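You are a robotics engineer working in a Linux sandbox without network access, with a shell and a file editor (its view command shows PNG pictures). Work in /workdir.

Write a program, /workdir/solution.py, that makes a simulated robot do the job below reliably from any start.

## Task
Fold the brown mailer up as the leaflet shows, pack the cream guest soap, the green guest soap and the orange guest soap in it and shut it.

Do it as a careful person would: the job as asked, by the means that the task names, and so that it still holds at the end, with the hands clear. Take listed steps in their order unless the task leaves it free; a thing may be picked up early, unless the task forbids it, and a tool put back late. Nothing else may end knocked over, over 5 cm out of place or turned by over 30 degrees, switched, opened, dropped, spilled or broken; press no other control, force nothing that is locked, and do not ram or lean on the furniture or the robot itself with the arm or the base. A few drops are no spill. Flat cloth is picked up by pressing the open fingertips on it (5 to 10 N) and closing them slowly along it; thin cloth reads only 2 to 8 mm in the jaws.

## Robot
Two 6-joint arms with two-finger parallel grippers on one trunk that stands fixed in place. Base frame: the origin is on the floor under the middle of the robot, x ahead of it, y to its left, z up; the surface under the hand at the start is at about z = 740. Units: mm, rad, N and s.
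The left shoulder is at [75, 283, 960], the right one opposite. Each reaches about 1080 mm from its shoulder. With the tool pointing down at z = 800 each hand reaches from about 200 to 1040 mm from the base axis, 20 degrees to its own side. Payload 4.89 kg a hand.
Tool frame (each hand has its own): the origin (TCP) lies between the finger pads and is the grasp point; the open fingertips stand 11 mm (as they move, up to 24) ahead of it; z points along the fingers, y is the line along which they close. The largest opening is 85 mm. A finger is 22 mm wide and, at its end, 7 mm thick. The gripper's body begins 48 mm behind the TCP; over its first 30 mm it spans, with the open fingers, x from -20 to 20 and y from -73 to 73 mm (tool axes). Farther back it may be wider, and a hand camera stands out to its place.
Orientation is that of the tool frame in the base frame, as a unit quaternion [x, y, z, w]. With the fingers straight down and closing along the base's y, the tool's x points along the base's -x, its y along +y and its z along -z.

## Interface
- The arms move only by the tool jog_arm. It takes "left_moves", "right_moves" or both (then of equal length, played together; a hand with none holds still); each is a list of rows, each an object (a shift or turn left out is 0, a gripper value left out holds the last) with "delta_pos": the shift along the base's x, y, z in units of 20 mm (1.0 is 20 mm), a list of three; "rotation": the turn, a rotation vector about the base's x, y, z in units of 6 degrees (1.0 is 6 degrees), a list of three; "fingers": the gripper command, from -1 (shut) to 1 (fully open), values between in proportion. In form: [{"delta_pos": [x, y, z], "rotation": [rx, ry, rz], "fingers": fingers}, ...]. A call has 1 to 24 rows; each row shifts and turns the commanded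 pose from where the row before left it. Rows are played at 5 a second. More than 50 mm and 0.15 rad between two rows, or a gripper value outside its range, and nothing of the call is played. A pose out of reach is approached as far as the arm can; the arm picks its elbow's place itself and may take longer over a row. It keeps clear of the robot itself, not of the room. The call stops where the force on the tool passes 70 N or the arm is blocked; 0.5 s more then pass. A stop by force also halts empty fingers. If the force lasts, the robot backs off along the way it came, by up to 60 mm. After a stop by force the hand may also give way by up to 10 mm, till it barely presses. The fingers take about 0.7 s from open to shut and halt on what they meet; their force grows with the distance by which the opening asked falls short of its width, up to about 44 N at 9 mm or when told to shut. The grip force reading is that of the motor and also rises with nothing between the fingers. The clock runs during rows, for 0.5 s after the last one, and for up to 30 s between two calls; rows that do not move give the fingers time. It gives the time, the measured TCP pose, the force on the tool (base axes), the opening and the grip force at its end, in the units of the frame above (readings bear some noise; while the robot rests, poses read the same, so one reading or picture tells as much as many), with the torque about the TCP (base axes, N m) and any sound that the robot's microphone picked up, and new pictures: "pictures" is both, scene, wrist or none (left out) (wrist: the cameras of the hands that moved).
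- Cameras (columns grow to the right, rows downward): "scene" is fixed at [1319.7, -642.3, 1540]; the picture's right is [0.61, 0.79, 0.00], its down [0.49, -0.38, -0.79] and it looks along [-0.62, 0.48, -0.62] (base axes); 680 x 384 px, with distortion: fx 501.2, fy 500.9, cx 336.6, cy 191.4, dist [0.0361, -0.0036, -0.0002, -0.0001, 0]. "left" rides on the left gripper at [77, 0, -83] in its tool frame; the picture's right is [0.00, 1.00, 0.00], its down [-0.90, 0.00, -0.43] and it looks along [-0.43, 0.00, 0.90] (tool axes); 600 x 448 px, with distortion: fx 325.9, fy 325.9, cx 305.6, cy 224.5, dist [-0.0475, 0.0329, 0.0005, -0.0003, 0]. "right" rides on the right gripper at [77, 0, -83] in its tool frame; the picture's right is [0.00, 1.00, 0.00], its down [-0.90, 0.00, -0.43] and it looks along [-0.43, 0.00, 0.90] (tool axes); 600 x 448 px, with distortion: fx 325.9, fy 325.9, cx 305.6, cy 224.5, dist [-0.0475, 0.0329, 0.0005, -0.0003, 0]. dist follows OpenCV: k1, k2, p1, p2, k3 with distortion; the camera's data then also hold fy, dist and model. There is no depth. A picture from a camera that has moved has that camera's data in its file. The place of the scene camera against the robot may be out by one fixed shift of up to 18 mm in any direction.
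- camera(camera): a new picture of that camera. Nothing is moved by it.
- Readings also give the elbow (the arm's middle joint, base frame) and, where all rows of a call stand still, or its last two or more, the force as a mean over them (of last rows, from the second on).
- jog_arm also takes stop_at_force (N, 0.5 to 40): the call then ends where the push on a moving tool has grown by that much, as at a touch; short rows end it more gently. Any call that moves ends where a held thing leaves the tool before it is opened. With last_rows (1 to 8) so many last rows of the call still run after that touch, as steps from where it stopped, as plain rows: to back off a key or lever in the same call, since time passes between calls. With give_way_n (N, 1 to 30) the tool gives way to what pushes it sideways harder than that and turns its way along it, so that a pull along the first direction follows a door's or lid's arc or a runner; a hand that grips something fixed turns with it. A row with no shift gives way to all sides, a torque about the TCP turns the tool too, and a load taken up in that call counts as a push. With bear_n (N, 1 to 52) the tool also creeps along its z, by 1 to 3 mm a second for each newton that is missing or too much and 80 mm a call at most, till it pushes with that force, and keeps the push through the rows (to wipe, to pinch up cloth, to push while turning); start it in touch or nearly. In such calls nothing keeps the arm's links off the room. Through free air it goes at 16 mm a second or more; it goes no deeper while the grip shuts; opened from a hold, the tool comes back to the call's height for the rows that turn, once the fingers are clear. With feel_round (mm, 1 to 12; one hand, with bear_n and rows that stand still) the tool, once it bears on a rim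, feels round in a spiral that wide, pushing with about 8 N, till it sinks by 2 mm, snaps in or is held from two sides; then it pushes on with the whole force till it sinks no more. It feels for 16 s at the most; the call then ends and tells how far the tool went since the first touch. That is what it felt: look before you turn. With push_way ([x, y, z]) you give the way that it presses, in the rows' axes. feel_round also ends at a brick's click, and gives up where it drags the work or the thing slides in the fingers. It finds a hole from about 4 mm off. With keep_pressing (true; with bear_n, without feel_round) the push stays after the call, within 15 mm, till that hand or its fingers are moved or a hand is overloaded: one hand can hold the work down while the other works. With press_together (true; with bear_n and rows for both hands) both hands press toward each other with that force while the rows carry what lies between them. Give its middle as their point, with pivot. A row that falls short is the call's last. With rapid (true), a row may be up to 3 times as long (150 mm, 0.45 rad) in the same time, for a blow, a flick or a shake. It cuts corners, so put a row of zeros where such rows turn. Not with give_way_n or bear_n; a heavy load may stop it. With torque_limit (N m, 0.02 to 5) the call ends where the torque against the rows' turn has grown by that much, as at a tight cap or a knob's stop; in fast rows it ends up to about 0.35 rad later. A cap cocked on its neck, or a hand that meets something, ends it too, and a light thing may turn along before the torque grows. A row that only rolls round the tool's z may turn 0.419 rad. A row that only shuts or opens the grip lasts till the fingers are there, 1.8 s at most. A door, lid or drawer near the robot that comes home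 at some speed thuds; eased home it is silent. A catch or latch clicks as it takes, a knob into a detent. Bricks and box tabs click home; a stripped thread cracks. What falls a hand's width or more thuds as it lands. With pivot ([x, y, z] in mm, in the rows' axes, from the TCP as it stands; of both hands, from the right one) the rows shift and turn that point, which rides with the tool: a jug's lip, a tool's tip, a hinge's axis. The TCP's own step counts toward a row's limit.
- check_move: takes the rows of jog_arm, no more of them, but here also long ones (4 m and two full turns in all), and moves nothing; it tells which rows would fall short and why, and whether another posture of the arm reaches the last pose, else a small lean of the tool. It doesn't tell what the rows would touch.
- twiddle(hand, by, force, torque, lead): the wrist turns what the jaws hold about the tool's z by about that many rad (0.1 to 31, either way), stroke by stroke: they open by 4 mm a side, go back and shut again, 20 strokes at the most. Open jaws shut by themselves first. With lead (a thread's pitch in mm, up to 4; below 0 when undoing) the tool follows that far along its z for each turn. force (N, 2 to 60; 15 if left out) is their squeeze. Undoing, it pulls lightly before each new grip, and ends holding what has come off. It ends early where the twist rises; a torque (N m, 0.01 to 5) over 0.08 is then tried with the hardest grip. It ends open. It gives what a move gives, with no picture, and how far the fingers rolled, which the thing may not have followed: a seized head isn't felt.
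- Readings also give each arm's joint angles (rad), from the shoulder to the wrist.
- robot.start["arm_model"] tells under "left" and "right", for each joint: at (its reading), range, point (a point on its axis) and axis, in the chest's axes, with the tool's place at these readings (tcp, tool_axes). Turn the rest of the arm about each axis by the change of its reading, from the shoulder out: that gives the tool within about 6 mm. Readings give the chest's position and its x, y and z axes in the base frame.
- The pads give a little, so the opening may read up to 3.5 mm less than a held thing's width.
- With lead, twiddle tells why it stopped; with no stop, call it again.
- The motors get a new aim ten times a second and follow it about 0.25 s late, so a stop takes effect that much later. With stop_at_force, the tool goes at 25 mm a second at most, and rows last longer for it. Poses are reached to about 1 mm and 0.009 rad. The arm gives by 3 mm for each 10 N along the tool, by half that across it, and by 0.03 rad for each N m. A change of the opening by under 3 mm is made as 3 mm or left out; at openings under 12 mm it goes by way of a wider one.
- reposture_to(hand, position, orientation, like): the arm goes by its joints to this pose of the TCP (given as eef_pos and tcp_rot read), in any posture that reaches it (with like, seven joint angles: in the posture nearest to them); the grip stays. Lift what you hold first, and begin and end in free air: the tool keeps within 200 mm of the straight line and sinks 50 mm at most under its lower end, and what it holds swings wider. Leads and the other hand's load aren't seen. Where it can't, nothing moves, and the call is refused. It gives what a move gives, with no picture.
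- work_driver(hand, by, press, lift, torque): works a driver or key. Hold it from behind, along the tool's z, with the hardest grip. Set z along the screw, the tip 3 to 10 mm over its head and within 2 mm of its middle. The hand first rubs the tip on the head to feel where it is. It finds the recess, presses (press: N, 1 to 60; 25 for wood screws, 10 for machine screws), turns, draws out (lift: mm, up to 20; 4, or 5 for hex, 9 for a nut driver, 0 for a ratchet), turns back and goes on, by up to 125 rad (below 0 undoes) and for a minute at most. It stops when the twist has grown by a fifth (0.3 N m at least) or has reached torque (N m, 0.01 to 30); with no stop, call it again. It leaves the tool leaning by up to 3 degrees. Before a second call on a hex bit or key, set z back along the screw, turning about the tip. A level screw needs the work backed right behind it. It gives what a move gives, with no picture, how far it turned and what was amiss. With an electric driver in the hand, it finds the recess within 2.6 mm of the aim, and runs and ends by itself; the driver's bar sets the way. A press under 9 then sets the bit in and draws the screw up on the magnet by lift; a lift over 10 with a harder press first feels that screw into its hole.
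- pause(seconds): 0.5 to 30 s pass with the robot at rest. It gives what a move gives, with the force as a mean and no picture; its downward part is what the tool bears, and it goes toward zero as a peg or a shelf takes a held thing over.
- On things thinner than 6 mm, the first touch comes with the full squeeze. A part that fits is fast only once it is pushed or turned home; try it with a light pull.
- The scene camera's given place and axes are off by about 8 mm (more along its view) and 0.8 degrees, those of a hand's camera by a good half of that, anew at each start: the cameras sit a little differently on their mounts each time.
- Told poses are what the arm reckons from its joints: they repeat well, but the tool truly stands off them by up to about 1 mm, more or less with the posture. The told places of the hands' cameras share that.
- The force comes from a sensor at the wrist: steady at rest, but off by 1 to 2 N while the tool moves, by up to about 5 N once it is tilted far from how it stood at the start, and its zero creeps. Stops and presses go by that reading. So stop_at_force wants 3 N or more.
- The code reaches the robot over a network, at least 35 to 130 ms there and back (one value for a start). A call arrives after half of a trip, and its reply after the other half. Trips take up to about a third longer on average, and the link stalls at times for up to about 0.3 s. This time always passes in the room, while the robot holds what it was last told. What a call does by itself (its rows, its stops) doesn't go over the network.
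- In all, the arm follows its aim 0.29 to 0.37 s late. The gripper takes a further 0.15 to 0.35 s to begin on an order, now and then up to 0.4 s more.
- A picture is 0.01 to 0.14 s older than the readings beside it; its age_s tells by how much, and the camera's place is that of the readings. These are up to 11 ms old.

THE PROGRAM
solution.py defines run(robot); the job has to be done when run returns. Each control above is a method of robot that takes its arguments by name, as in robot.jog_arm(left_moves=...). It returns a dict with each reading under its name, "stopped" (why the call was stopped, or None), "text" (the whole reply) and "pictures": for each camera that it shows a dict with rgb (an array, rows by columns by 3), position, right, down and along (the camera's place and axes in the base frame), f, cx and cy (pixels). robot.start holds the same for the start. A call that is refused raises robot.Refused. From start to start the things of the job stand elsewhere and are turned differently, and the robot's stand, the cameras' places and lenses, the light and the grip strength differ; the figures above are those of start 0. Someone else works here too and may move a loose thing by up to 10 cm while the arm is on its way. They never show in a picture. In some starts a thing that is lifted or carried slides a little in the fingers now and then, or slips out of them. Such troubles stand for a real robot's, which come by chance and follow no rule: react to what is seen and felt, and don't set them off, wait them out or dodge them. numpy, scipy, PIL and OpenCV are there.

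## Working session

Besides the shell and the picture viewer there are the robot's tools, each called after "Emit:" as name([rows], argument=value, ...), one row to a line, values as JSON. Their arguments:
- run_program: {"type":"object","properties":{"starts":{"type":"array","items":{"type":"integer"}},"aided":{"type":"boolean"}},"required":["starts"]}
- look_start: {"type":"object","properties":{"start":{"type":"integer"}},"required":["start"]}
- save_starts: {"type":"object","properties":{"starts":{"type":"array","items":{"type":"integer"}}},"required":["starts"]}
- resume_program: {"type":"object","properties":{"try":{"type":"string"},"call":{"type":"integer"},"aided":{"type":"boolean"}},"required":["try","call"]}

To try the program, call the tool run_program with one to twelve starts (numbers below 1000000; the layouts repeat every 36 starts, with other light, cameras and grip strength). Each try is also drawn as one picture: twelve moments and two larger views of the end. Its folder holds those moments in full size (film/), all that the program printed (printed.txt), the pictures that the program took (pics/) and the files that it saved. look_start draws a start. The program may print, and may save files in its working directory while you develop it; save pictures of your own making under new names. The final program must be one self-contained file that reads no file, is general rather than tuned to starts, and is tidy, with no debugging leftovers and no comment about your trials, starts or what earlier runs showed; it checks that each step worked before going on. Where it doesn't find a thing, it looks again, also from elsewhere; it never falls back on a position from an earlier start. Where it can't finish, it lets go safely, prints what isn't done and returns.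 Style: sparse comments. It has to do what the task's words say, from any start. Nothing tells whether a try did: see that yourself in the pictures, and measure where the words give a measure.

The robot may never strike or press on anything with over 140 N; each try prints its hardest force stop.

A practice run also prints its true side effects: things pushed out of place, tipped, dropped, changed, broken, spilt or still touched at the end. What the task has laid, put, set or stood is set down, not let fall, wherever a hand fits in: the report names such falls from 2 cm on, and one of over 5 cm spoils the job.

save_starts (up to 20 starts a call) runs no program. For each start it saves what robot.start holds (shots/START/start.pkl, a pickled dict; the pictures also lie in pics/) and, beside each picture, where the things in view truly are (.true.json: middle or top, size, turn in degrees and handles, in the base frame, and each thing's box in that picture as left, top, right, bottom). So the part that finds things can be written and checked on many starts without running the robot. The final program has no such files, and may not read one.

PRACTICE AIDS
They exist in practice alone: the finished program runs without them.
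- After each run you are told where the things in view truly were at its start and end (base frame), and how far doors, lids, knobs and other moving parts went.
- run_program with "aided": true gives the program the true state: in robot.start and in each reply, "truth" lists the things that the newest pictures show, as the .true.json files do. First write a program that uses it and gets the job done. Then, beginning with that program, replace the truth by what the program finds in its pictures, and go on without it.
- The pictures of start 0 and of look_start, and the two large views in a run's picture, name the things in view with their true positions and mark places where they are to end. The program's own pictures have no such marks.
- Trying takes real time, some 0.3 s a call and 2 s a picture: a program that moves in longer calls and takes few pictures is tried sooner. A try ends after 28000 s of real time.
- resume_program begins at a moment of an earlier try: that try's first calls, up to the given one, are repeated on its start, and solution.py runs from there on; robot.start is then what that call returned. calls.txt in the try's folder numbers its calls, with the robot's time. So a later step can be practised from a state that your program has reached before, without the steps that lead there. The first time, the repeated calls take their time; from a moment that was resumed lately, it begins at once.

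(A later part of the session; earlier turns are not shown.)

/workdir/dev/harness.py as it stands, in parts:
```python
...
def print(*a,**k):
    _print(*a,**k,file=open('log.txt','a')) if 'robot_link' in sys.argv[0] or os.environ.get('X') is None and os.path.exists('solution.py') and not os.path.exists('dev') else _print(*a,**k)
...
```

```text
truly, at the end (base frame, mm): brown mailer middle [427.0, 45.0, 741.0], turned 90.0 degrees; cream guest soap middle [425.0, -9.0, 754.0], turned -179.0 degrees; brown mailer inside top [423.0, 45.0, 743.0], turned 90.0 degrees; green guest soap middle [426.0, 99.0, 754.0], turned -180.0 degrees; orange guest soap middle [426.0, 43.0, 754.0], turned 180.0 degrees; mailer leaflet middle [469.0, -492.0, 873.0], turned 90.0 degrees; brown mailer left wall top middle [427.0, -51.0, 794.0], turned to 93.5 degrees (shut 90.0, open 0.0); brown mailer left outer wall middle [427.0, -54.0, 768.0], turned to 89.5 degrees (shut 90.0, open 0.0); brown mailer left lid wing middle [427.0, -43.0, 773.0], turned to 88.8 degrees (shut 90.0, open 0.0); brown mailer left inner wall middle [427.0, -47.0, 768.0], turned to 85.8 degrees (shut 90.0, open 0.0); guest soap tray middle [737.0, 320.0, 746.0], turned -23.0 degrees; brown mailer lid middle [426.0, 45.0, 792.0], turned to 91.4 degrees (shut 90.0, open 0.0)
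truly, parts that move: brown mailer lid turns from 90 (shut) to 0 (open) degrees: -0 at the start, -1.4 to 91.4 on the way, 91.4 at the end; brown mailer tuck flap turns from 90 (shut) to 0 (open) degrees: -0 at the start, -0 to 113 on the way, 88.1 at the end; brown mailer left lid wing turns from 90 (shut) to 0 (open) degrees: 0 at the start, -1.7 to 143.3 on the way, 88.8 at the end; brown mailer back wall turns from 90 (shut) to 0 (open) degrees: -0 at the start, -0.1 to 147.6 on the way, 91 at the end; brown mailer left back ear turns from 90 (shut) to 0 (open) degrees: 0 at the start, -27.8 to 151.2 on the way, 89.5 at the end; brown mailer right lid wing turns from 90 (shut) to 0 (open) degrees: 0 at the start, -11.5 to 141 on the way, 88.8 at the end; brown mailer right back ear turns from 90 (shut) to 0 (open) degrees: 0 at the start, -27.8 to 153.3 on the way, 89.5 at the end; brown mailer left outer wall turns from 90 (shut) to 0 (open) degrees: -0 at the start, -0.1 to 90.9 on the way, 89.5 at the end
The mailer is folded, holds the three soaps and is shut.

start 1031: the program ran to its end; ended at 1121 s after 418 calls; force stops 0; side effects: none; picture: runs/083_start1031/film.png
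truly, at the start (base frame, mm): brown mailer middle [840.0, -110.0, 741.0], turned 90.0 degrees; cream guest soap middle [869.0, 274.0, 755.0], turned -130.0 degrees; brown mailer inside top [836.0, -110.0, 743.0], turned 90.0 degrees; green guest soap middle [924.0, 225.0, 755.0], turned -135.0 degrees; orange guest soap middle [979.0, 175.0, 755.0], turned -131.0 degrees; brown mailer left lid wing middle [674.0, -216.0, 741.0], turned to 0.0 degrees (shut 90.0, open 0.0); brown mailer lid middle [676.0, -110.0, 741.0], turned to -0.0 degrees (shut 90.0, open 0.0); brown mailer tuck flap middle [598.0, -110.0, 741.0], turned to -0.0 degrees (shut 90.0, open 0.0); brown mailer left back ear middle [758.0, -230.0, 741.0], turned to 0.0 degrees (shut 90.0, open 0.0); brown mailer back wall middle [757.0, -110.0, 741.0], turned to -0.0 degrees (shut 90.0, open 0.0); brown mailer right lid wing middle [674.0, -4.0, 741.0], turned to 0.0 degrees (shut 90.0, open 0.0); brown mailer left outer wall middle [840.0, -235.0, 741.0], turned to -0.0 degrees (shut 90.0, open 0.0); brown mailer left wall top middle [840.0, -265.0, 741.0], turned to 0.0 degrees (shut 90.0, open 0.0); brown mailer left inner wall middle [840.0, -294.0, 741.0], turned to 0.0 degrees (shut 90.0, open 0.0); brown mailer right back ear middle [758.0, 9.0, 741.0], turned to 0.0 degrees (shut 90.0, open 0.0); brown mailer left front ear middle [922.0, -230.0, 741.0], turned to -0.0 degrees (shut 90.0, open 0.0)
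truly, at the end (base frame, mm): brown mailer middle [463.0, 1.0, 741.0], turned 92.0 degrees; cream guest soap middle [462.0, -53.0, 754.0], turned -176.0 degrees; brown mailer inside top [459.0, 1.0, 743.0], turned 92.0 degrees; green guest soap middle [462.0, 52.0, 754.0], turned -179.0 degrees; orange guest soap middle [462.0, 0.0, 754.0], turned -178.0 degrees; mailer leaflet middle [590.0, -540.0, 873.0], turned 90.0 degrees; brown mailer left wall top middle [467.0, -94.0, 794.0], turned to 92.4 degrees (shut 90.0, open 0.0); brown mailer left outer wall middle [467.0, -97.0, 768.0], turned to 89.5 degrees (shut 90.0, open 0.0); brown mailer left lid wing middle [466.0, -86.0, 773.0], turned to 88.8 degrees (shut 90.0, open 0.0); brown mailer left inner wall middle [467.0, -90.0, 768.0], turned to 86.8 degrees (shut 90.0, open 0.0); brown mailer lid middle [462.0, 1.0, 792.0], turned to 91.5 degrees (shut 90.0, open 0.0)
truly, parts that move: brown mailer left lid wing turns from 90 (shut) to 0 (open) degrees: 0 at the start, -1.5 to 145.2 on the way, 88.8 at the end; brown mailer lid turns from 90 (shut) to 0 (open) degrees: -0 at the start, -3.5 to 91.5 on the way, 91.5 at the end; brown mailer tuck flap turns from 90 (shut) to 0 (open) degrees: -0 at the start, -0 to 109.3 on the way, 88 at the end; brown mailer left back ear turns from 90 (shut) to 0 (open) degrees: 0 at the start, -26.9 to 153.6 on the way, 89.5 at the end; brown mailer back wall turns from 90 (shut) to 0 (open) degrees: -0 at the start, -0.1 to 147.3 on the way, 90.9 at the end; brown mailer right lid wing turns from 90 (shut) to 0 (open) degrees: 0 at the start, -15.5 to 139.3 on the way, 88.8 at the end; brown mailer left outer wall turns from 90 (shut) to 0 (open) degrees: -0 at the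 start, -0.1 to 90.5 on the way, 89.5 at the end; brown mailer left wall top turns from 90 (shut) to 0 (open) degrees: 0 at the start, -2.2 to 98.2 on the way, 92.4 at the end
The mailer is folded, holds the three soaps and is shut.

start 1032: the program ran to its end; ended at 1119 s after 423 calls; force stops 0; side effects: none; picture: runs/083_start1032/film.png
truly, at the start (base frame, mm): brown mailer middle [790.0, -110.0, 741.0], turned 90.0 degrees; cream guest soap middle [766.0, 222.0, 755.0], turned -23.0 degrees; brown mailer inside top [786.0, -110.0, 743.0], turned 90.0 degrees; green guest soap middle [798.0, 289.0, 755.0], turned -28.0 degrees; orange guest soap middle [829.0, 356.0, 755.0], turned -24.0 degrees; brown mailer left lid wing middle [624.0, -216.0, 741.0], turned to 0.0 degrees (shut 90.0, open 0.0); brown mailer left back ear middle [708.0, -230.0, 741.0], turned to 0.0 degrees (shut 90.0, open 0.0); brown mailer lid middle [626.0, -110.0, 741.0], turned to -0.0 degrees (shut 90.0, open 0.0); brown mailer back wall middle [707.0, -110.0, 741.0], turned to -0.0 degrees (shut 90.0, open 0.0); brown mailer tuck flap middle [548.0, -110.0, 741.0], turned to -0.0 degrees (shut 90.0, open 0.0); brown mailer left outer wall middle [790.0, -235.0, 741.0], turned to -0.0 degrees (shut 90.0, open 0.0); guest soap tray middle [798.0, 289.0, 746.0], turned -25.0 degrees; brown mailer left wall top middle [790.0, -265.0, 741.0], turned to 0.0 degrees (shut 90.0, open 0.0); brown mailer left inner wall middle [790.0, -294.0, 741.0], turned to 0.0 degrees (shut 90.0, open 0.0); brown mailer right lid wing middle [624.0, -4.0, 741.0], turned to 0.0 degrees (shut 90.0, open 0.0); brown mailer right back ear middle [708.0, 9.0, 741.0], turned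 to 0.0 degrees (shut 90.0, open 0.0)
truly, at the end (base frame, mm): brown mailer middle [445.0, 22.0, 741.0], turned 87.0 degrees; cream guest soap middle [439.0, -34.0, 754.0], turned 176.0 degrees; brown mailer inside top [441.0, 22.0, 743.0], turned 87.0 degrees; green guest soap middle [447.0, 80.0, 754.0], turned 177.0 degrees; orange guest soap middle [442.0, 23.0, 754.0], turned 173.0 degrees; mailer leaflet middle [523.0, -551.0, 873.0], turned 89.0 degrees; brown mailer left wall top middle [440.0, -73.0, 794.0], turned to 93.8 degrees (shut 90.0, open 0.0); brown mailer left outer wall middle [440.0, -77.0, 768.0], turned to 89.5 degrees (shut 90.0, open 0.0); brown mailer left lid wing middle [441.0, -65.0, 773.0], turned to 88.8 degrees (shut 90.0, open 0.0); brown mailer left inner wall middle [441.0, -69.0, 768.0], turned to 85.4 degrees (shut 90.0, open 0.0); brown mailer lid middle [444.0, 22.0, 792.0], turned to 91.5 degrees (shut 90.0, open 0.0)
truly, parts that move: brown mailer left lid wing turns from 90 (shut) to 0 (open) degrees: 0 at the start, -3 to 139.6 on the way, 88.8 at the end; brown mailer left back ear turns from 90 (shut) to 0 (open) degrees: 0 at the start, -27.8 to 152.8 on the way, 89.5 at the end; brown mailer lid turns from 90 (shut) to 0 (open) degrees: -0 at the start, -1.5 to 91.5 on the way, 91.5 at the end; brown mailer back wall turns from 90 (shut) to 0 (open) degrees: -0 at the start, -0.1 to 148.1 on the way, 90.9 at the end; brown mailer tuck flap turns from 90 (shut) to 0 (open) degrees: -0 at the start, -0 to 105.1 on the way, 88 at the end; brown mailer left outer wall turns from 90 (shut) to 0 (open) degrees: -0 at the start, -0.1 to 90.5 on the way, 89.5 at the end; brown mailer left wall top turns from 90 (shut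) to 0 (open) degrees: 0 at the start, -2.2 to 97.9 on the way, 93.8 at the end; brown mailer left inner wall turns from 90 (shut) to 0 (open) degrees: 0 at the start, 0 to 108.6 on the way, 85.4 at the end
The mailer is folded, holds the three soaps and is shut.

start 1033: the program ran to its end; ended at 1072 s after 413 calls; force stops 0; side effects: none; picture: runs/083_start1033/film.png
truly, at the start (base frame, mm): brown mailer middle [740.0, -110.0, 741.0], turned 90.0 degrees; cream guest soap middle [586.0, 216.0, 755.0], turned -39.0 degrees; brown mailer inside top [736.0, -110.0, 743.0], turned 90.0 degrees; green guest soap middle [635.0, 272.0, 755.0], turned -44.0 degrees; orange guest soap middle [683.0, 328.0, 755.0], turned -40.0 degrees; guest soap tray middle [635.0, 272.0, 746.0], turned -41.0 degrees; brown mailer lid middle [576.0, -110.0, 741.0], turned to -0.0 degrees (shut 90.0, open 0.0); brown mailer tuck flap middle [498.0, -110.0, 741.0], turned to -0.0 degrees (shut 90.0, open 0.0); brown mailer left lid wing middle [574.0, -216.0, 741.0], turned to 0.0 degrees (shut 90.0, open 0.0); brown mailer back wall middle [657.0, -110.0, 741.0], turned to -0.0 degrees (shut 90.0, open 0.0); brown mailer right lid wing middle [574.0, -4.0, 741.0], turned to 0.0 degrees (shut 90.0, open 0.0); brown mailer left back ear middle [658.0, -230.0, 741.0], turned to 0.0 degrees (shut 90.0, open 0.0); brown mailer right back ear middle [658.0, 10.0, 741.0], turned to 0.0 degrees (shut 90.0, open 0.0); brown mailer left outer wall middle [740.0, -235.0, 741.0], turned to -0.0 degrees (shut 90.0, open 0.0); brown mailer left wall top middle [740.0, -265.0, 741.0], turned to 0.0 degrees (shut 90.0, open 0.0); brown mailer right outer wall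 middle [740.0, 15.0, 741.0], turned to -0.0 degrees (shut 90.0, open 0.0)
truly, at the end (base frame, mm): brown mailer middle [397.0, -28.0, 741.0], turned 89.0 degrees; cream guest soap middle [393.0, -83.0, 754.0], turned 179.0 degrees; brown mailer inside top [393.0, -28.0, 743.0], turned 89.0 degrees; green guest soap middle [396.0, 27.0, 754.0], turned 179.0 degrees; orange guest soap middle [396.0, -28.0, 754.0], turned 178.0 degrees; mailer leaflet middle [490.0, -540.0, 873.0], turned 90.0 degrees; brown mailer left wall top middle [396.0, -124.0, 794.0], turned to 94.8 degrees (shut 90.0, open 0.0); brown mailer left outer wall middle [396.0, -127.0, 768.0], turned to 89.5 degrees (shut 90.0, open 0.0); brown mailer left lid wing middle [396.0, -116.0, 773.0], turned to 87.8 degrees (shut 90.0, open 0.0); brown mailer left inner wall middle [396.0, -120.0, 768.0], turned to 85.3 degrees (shut 90.0, open 0.0); guest soap tray middle [633.0, 270.0, 746.0], turned -41.0 degrees; brown mailer lid middle [396.0, -28.0, 792.0], turned to 91.5 degrees (shut 90.0, open 0.0)
truly, parts that move: brown mailer lid turns from 90 (shut) to 0 (open) degrees: -0 at the start, -1.5 to 91.5 on the way, 91.5 at the end; brown mailer tuck flap turns from 90 (shut) to 0 (open) degrees: -0 at the start, -0 to 110.4 on the way, 88 at the end; brown mailer left lid wing turns from 90 (shut) to 0 (open) degrees: 0 at the start, -2.6 to 141.8 on the way, 87.8 at the end; brown mailer back wall turns from 90 (shut) to 0 (open) degrees: -0 at the start, -0.1 to 148.2 on the way, 90.9 at the end; brown mailer right lid wing turns from 90 (shut) to 0 (open) degrees: 0 at the start, -13.5 to 144.2 on the way, 88.8 at the end; brown mailer left back ear turns from 90 (shut) to 0 (open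) degrees: 0 at the start, -28 to 152.8 on the way, 89.5 at the end; brown mailer right back ear turns from 90 (shut) to 0 (open) degrees: 0 at the start, -28 to 152.4 on the way, 89.5 at the end; brown mailer left outer wall turns from 90 (shut) to 0 (open) degrees: -0 at the start, -0.1 to 90.5 on the way, 89.5 at the end
The mailer is folded, holds the three soaps and is shut.

start 1034: the program ran to its end; ended at 1122 s after 430 calls; force stops 0; side effects: none; picture: runs/083_start1034/film.png
truly, at the start (base frame, mm): brown mailer middle [743.0, -217.0, 741.0], turned 90.0 degrees; cream guest soap middle [567.0, 140.0, 755.0], turned -71.0 degrees; brown mailer inside top [739.0, -217.0, 743.0], turned 90.0 degrees; green guest soap middle [637.0, 161.0, 755.0], turned -76.0 degrees; orange guest soap middle [708.0, 183.0, 755.0], turned -72.0 degrees; guest soap tray middle [637.0, 161.0, 746.0], turned -73.0 degrees; brown mailer left lid wing middle [578.0, -325.0, 741.0], turned to 0.0 degrees (shut 90.0, open 0.0); brown mailer left back ear middle [663.0, -337.0, 741.0], turned to 0.0 degrees (shut 90.0, open 0.0); brown mailer lid middle [579.0, -218.0, 741.0], turned to -0.0 degrees (shut 90.0, open 0.0); brown mailer tuck flap middle [501.0, -219.0, 741.0], turned to -0.0 degrees (shut 90.0, open 0.0); brown mailer back wall middle [660.0, -218.0, 741.0], turned to -0.0 degrees (shut 90.0, open 0.0); brown mailer left outer wall middle [744.0, -342.0, 741.0], turned to -0.0 degrees (shut 90.0, open 0.0); brown mailer left wall top middle [744.0, -372.0, 741.0], turned to 0.0 degrees (shut 90.0, open 0.0); brown mailer left inner wall middle [745.0, -401.0, 741.0], turned to 0.0 degrees (shut 90.0, open 0.0); brown mailer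 right lid wing middle [577.0, -112.0, 741.0], turned to 0.0 degrees (shut 90.0, open 0.0); brown mailer right inner wall middle [742.0, -33.0, 741.0], turned to 0.0 degrees (shut 90.0, open 0.0)
truly, at the end (base frame, mm): brown mailer middle [393.0, -41.0, 741.0], turned 93.0 degrees; cream guest soap middle [395.0, -95.0, 754.0], turned -176.0 degrees; brown mailer inside top [389.0, -41.0, 743.0], turned 93.0 degrees; green guest soap middle [388.0, 12.0, 754.0], turned -176.0 degrees; orange guest soap middle [392.0, -43.0, 754.0], turned -173.0 degrees; brown mailer left wall top middle [398.0, -136.0, 794.0], turned to 93.8 degrees (shut 90.0, open 0.0); mailer leaflet middle [490.0, -640.0, 873.0], turned 90.0 degrees; brown mailer left outer wall middle [398.0, -140.0, 768.0], turned to 89.5 degrees (shut 90.0, open 0.0); brown mailer left lid wing middle [398.0, -129.0, 773.0], turned to 88.8 degrees (shut 90.0, open 0.0); brown mailer left inner wall middle [398.0, -132.0, 768.0], turned to 85.4 degrees (shut 90.0, open 0.0); brown mailer lid middle [393.0, -41.0, 792.0], turned to 91.3 degrees (shut 90.0, open 0.0)
truly, parts that move: brown mailer left lid wing turns from 90 (shut) to 0 (open) degrees: 0 at the start, -1.5 to 140.3 on the way, 88.8 at the end; brown mailer left back ear turns from 90 (shut) to 0 (open) degrees: 0 at the start, -26.2 to 151.3 on the way, 89.5 at the end; brown mailer lid turns from 90 (shut) to 0 (open) degrees: -0 at the start, -1.4 to 91.3 on the way, 91.3 at the end; brown mailer tuck flap turns from 90 (shut) to 0 (open) degrees: -0 at the start, -0 to 109.8 on the way, 88.2 at the end; brown mailer back wall turns from 90 (shut) to 0 (open) degrees: -0 at the start, -0.1 to 147.1 on the way, 91.1 at the end; brown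 mailer left outer wall turns from 90 (shut) to 0 (open) degrees: -0 at the start, -0.1 to 90.6 on the way, 89.5 at the end; brown mailer left wall top turns from 90 (shut) to 0 (open) degrees: 0 at the start, -2.2 to 98.3 on the way, 93.8 at the end; brown mailer left inner wall turns from 90 (shut) to 0 (open) degrees: 0 at the start, 0 to 108.9 on the way, 85.4 at the end
The mailer is folded, holds the three soaps and is shut.

start 1035: the program ran to its end; ended at 1099 s after 417 calls; force stops 0; side effects: none; picture: runs/083_start1035/film.png
truly, at the start (base frame, mm): brown mailer middle [790.0, -60.0, 741.0], turned 90.0 degrees; cream guest soap middle [664.0, 227.0, 755.0], turned -5.0 degrees; brown mailer inside top [786.0, -60.0, 743.0], turned 90.0 degrees; green guest soap middle [673.0, 301.0, 755.0], turned -10.0 degrees; orange guest soap middle [682.0, 374.0, 755.0], turned -6.0 degrees; brown mailer lid middle [626.0, -60.0, 741.0], turned to -0.0 degrees (shut 90.0, open 0.0); brown mailer back wall middle [707.0, -60.0, 741.0], turned to -0.0 degrees (shut 90.0, open 0.0); brown mailer left lid wing middle [624.0, -166.0, 741.0], turned to 0.0 degrees (shut 90.0, open 0.0); brown mailer tuck flap middle [548.0, -60.0, 741.0], turned to -0.0 degrees (shut 90.0, open 0.0); brown mailer left back ear middle [708.0, -180.0, 741.0], turned to 0.0 degrees (shut 90.0, open 0.0); brown mailer right lid wing middle [624.0, 46.0, 741.0], turned to 0.0 degrees (shut 90.0, open 0.0); brown mailer right back ear middle [708.0, 59.0, 741.0], turned to 0.0 degrees (shut 90.0, open 0.0); guest soap tray middle [673.0, 301.0, 746.0], turned -7.0 degrees; brown mailer left outer wall middle [790.0, -185.0, 741.0], turned to -0.0 degrees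 (shut 90.0, open 0.0); brown mailer left wall top middle [790.0, -215.0, 741.0], turned to 0.0 degrees (shut 90.0, open 0.0); brown mailer right outer wall middle [790.0, 65.0, 741.0], turned to -0.0 degrees (shut 90.0, open 0.0)
truly, at the end (base frame, mm): brown mailer middle [446.0, 34.0, 741.0], turned 92.0 degrees; cream guest soap middle [447.0, -23.0, 754.0], turned -177.0 degrees; brown mailer inside top [442.0, 34.0, 743.0], turned 92.0 degrees; green guest soap middle [443.0, 85.0, 754.0], turned -179.0 degrees; orange guest soap middle [446.0, 31.0, 754.0], turned -178.0 degrees; mailer leaflet middle [525.0, -490.0, 873.0], turned 89.0 degrees; brown mailer left wall top middle [449.0, -61.0, 794.0], turned to 93.6 degrees (shut 90.0, open 0.0); brown mailer left outer wall middle [449.0, -65.0, 768.0], turned to 89.5 degrees (shut 90.0, open 0.0); brown mailer left lid wing middle [449.0, -54.0, 773.0], turned to 88.8 degrees (shut 90.0, open 0.0); brown mailer left inner wall middle [449.0, -58.0, 768.0], turned to 85.6 degrees (shut 90.0, open 0.0); guest soap tray middle [673.0, 301.0, 746.0], turned -7.0 degrees; brown mailer lid middle [445.0, 34.0, 792.0], turned to 91.4 degrees (shut 90.0, open 0.0)
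truly, parts that move: brown mailer lid turns from 90 (shut) to 0 (open) degrees: -0 at the start, -1.4 to 91.4 on the way, 91.4 at the end; brown mailer back wall turns from 90 (shut) to 0 (open) degrees: -0 at the start, -0.1 to 147.9 on the way, 91 at the end; brown mailer left lid wing turns from 90 (shut) to 0 (open) degrees: 0 at the start, -2.5 to 145.5 on the way, 88.8 at the end; brown mailer tuck flap turns from 90 (shut) to 0 (open) degrees: -0 at the start, -0 to 110 on the way, 88.1 at the end; brown mailer left back ear turns from 90 (shut) to 0 (open) degrees: 0 at the start, -27.8 to 153 on the way, 89.5 at the end; brown mailer right lid wing turns from 90 (shut) to 0 (open) degrees: 0 at the start, -12.2 to 141.2 on the way, 88.8 at the end; brown mailer right back ear turns from 90 (shut) to 0 (open) degrees: 0 at the start, -27.8 to 152.6 on the way, 89.5 at the end; brown mailer left outer wall turns from 90 (shut) to 0 (open) degrees: -0 at the start, -0.1 to 90.6 on the way, 89.5 at the end
The mailer is folded, holds the three soaps and is shut.
```

```bash
cd /workdir; head -c 600 runs/083_start1029/calls.txt; echo; for d in runs/08[123]_start*; do echo "$d $(grep -ci 'left the tool' $d/calls.txt) $(grep -ci 'stop' $d/calls.txt) $(grep -ci thud $d/calls.txt)"; done; grep -i -n "stopped\|left the" runs/083_start1029/calls.txt | cut -c1-260 | head; cmp solution.py runs/083_start1035/solution.py && echo same; grep -n "open(\|print(\|start [0-9]\|TODO\|truth" solution.py
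```

```text
1 1.7 s jog_arm
2 3.8 s jog_arm
3 6.9 s jog_arm
4 7.0 s camera
5 11.5 s jog_arm
6 11.6 s camera
7 17.1 s jog_arm
8 19.0 s jog_arm
9 19.1 s camera
10 23.2 s jog_arm
11 23.4 s camera
12 23.5 s camera
13 26.3 s jog_arm
14 31.6 s jog_arm
15 31.7 s camera
16 34.6 s jog_arm
17 35.9 s jog_arm
18 37.2 s jog_arm
19 38.3 s jog_arm
20 38.4 s camera
21 42.2 s jog_arm
22 43.5 s jog_arm
23 44.4 s jog_arm
24 47.9 s jog_arm
25 51.4 s jog_arm
26 52.5 s jog_arm
27 53.6 s jog_arm
28 57.3 s jog_arm
29 59.6 s jog_arm
30 61.5 s jog_arm
31 66.2 s jog_arm
32 68.6 s jog_arm
33 70.5 s jog_arm
34 72.0 s jog_arm
35 77.1 
runs/081_start1008 0 0 0
runs/081_start1009 0 0 0
runs/081_start327 0 0 0
runs/081_start328 0 0 0
runs/081_start337 0 0 0
runs/081_start348 0 0 0
runs/081_start363 0 0 0
runs/081_start383 0 0 0
runs/082_start1012 0 0 0
runs/082_start1013 0 0 0
runs/082_start1014 0 0 0
runs/082_start1015 0 0 0
runs/082_start1016 0 0 0
runs/082_start1017 0 0 0
runs/082_start1018 0 0 0
runs/082_start1019 0 0 0
runs/082_start1020 0 0 0
runs/082_start1021 0 0 0
runs/082_start1022 0 0 0
runs/082_start1023 0 0 0
runs/083_start1024 0 0 0
runs/083_start1025 0 0 0
runs/083_start1026 0 0 0
runs/083_start1027 0 0 0
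runs/083_start1028 0 0 0
runs/083_start1029 0 0 0
runs/083_start1030 0 0 0
runs/083_start1031 0 0 0
runs/083_start1032 0 0 0
runs/083_start1033 0 0 0
runs/083_start1034 0 0 0
runs/083_start1035 0 0 0
same
1429:            print(f'Stopped at {name}: {trouble}. Not done: ' + ', '.join(step[0] for step in steps[i:]) + '.')
1433:    print('The mailer is folded, holds the three soaps and is shut.')
```

```bash
cd /workdir && cmp solution.py dev/good_081.py && echo same && python3 -c "import ast;ast.parse(open('solution.py').read());print('parses')" && wc -l solution.py && grep -nE "open\(|np\.load|imread|pickle|truth|imwrite" solution.py | head
```

```text
same
parses
1433 solution.py
```

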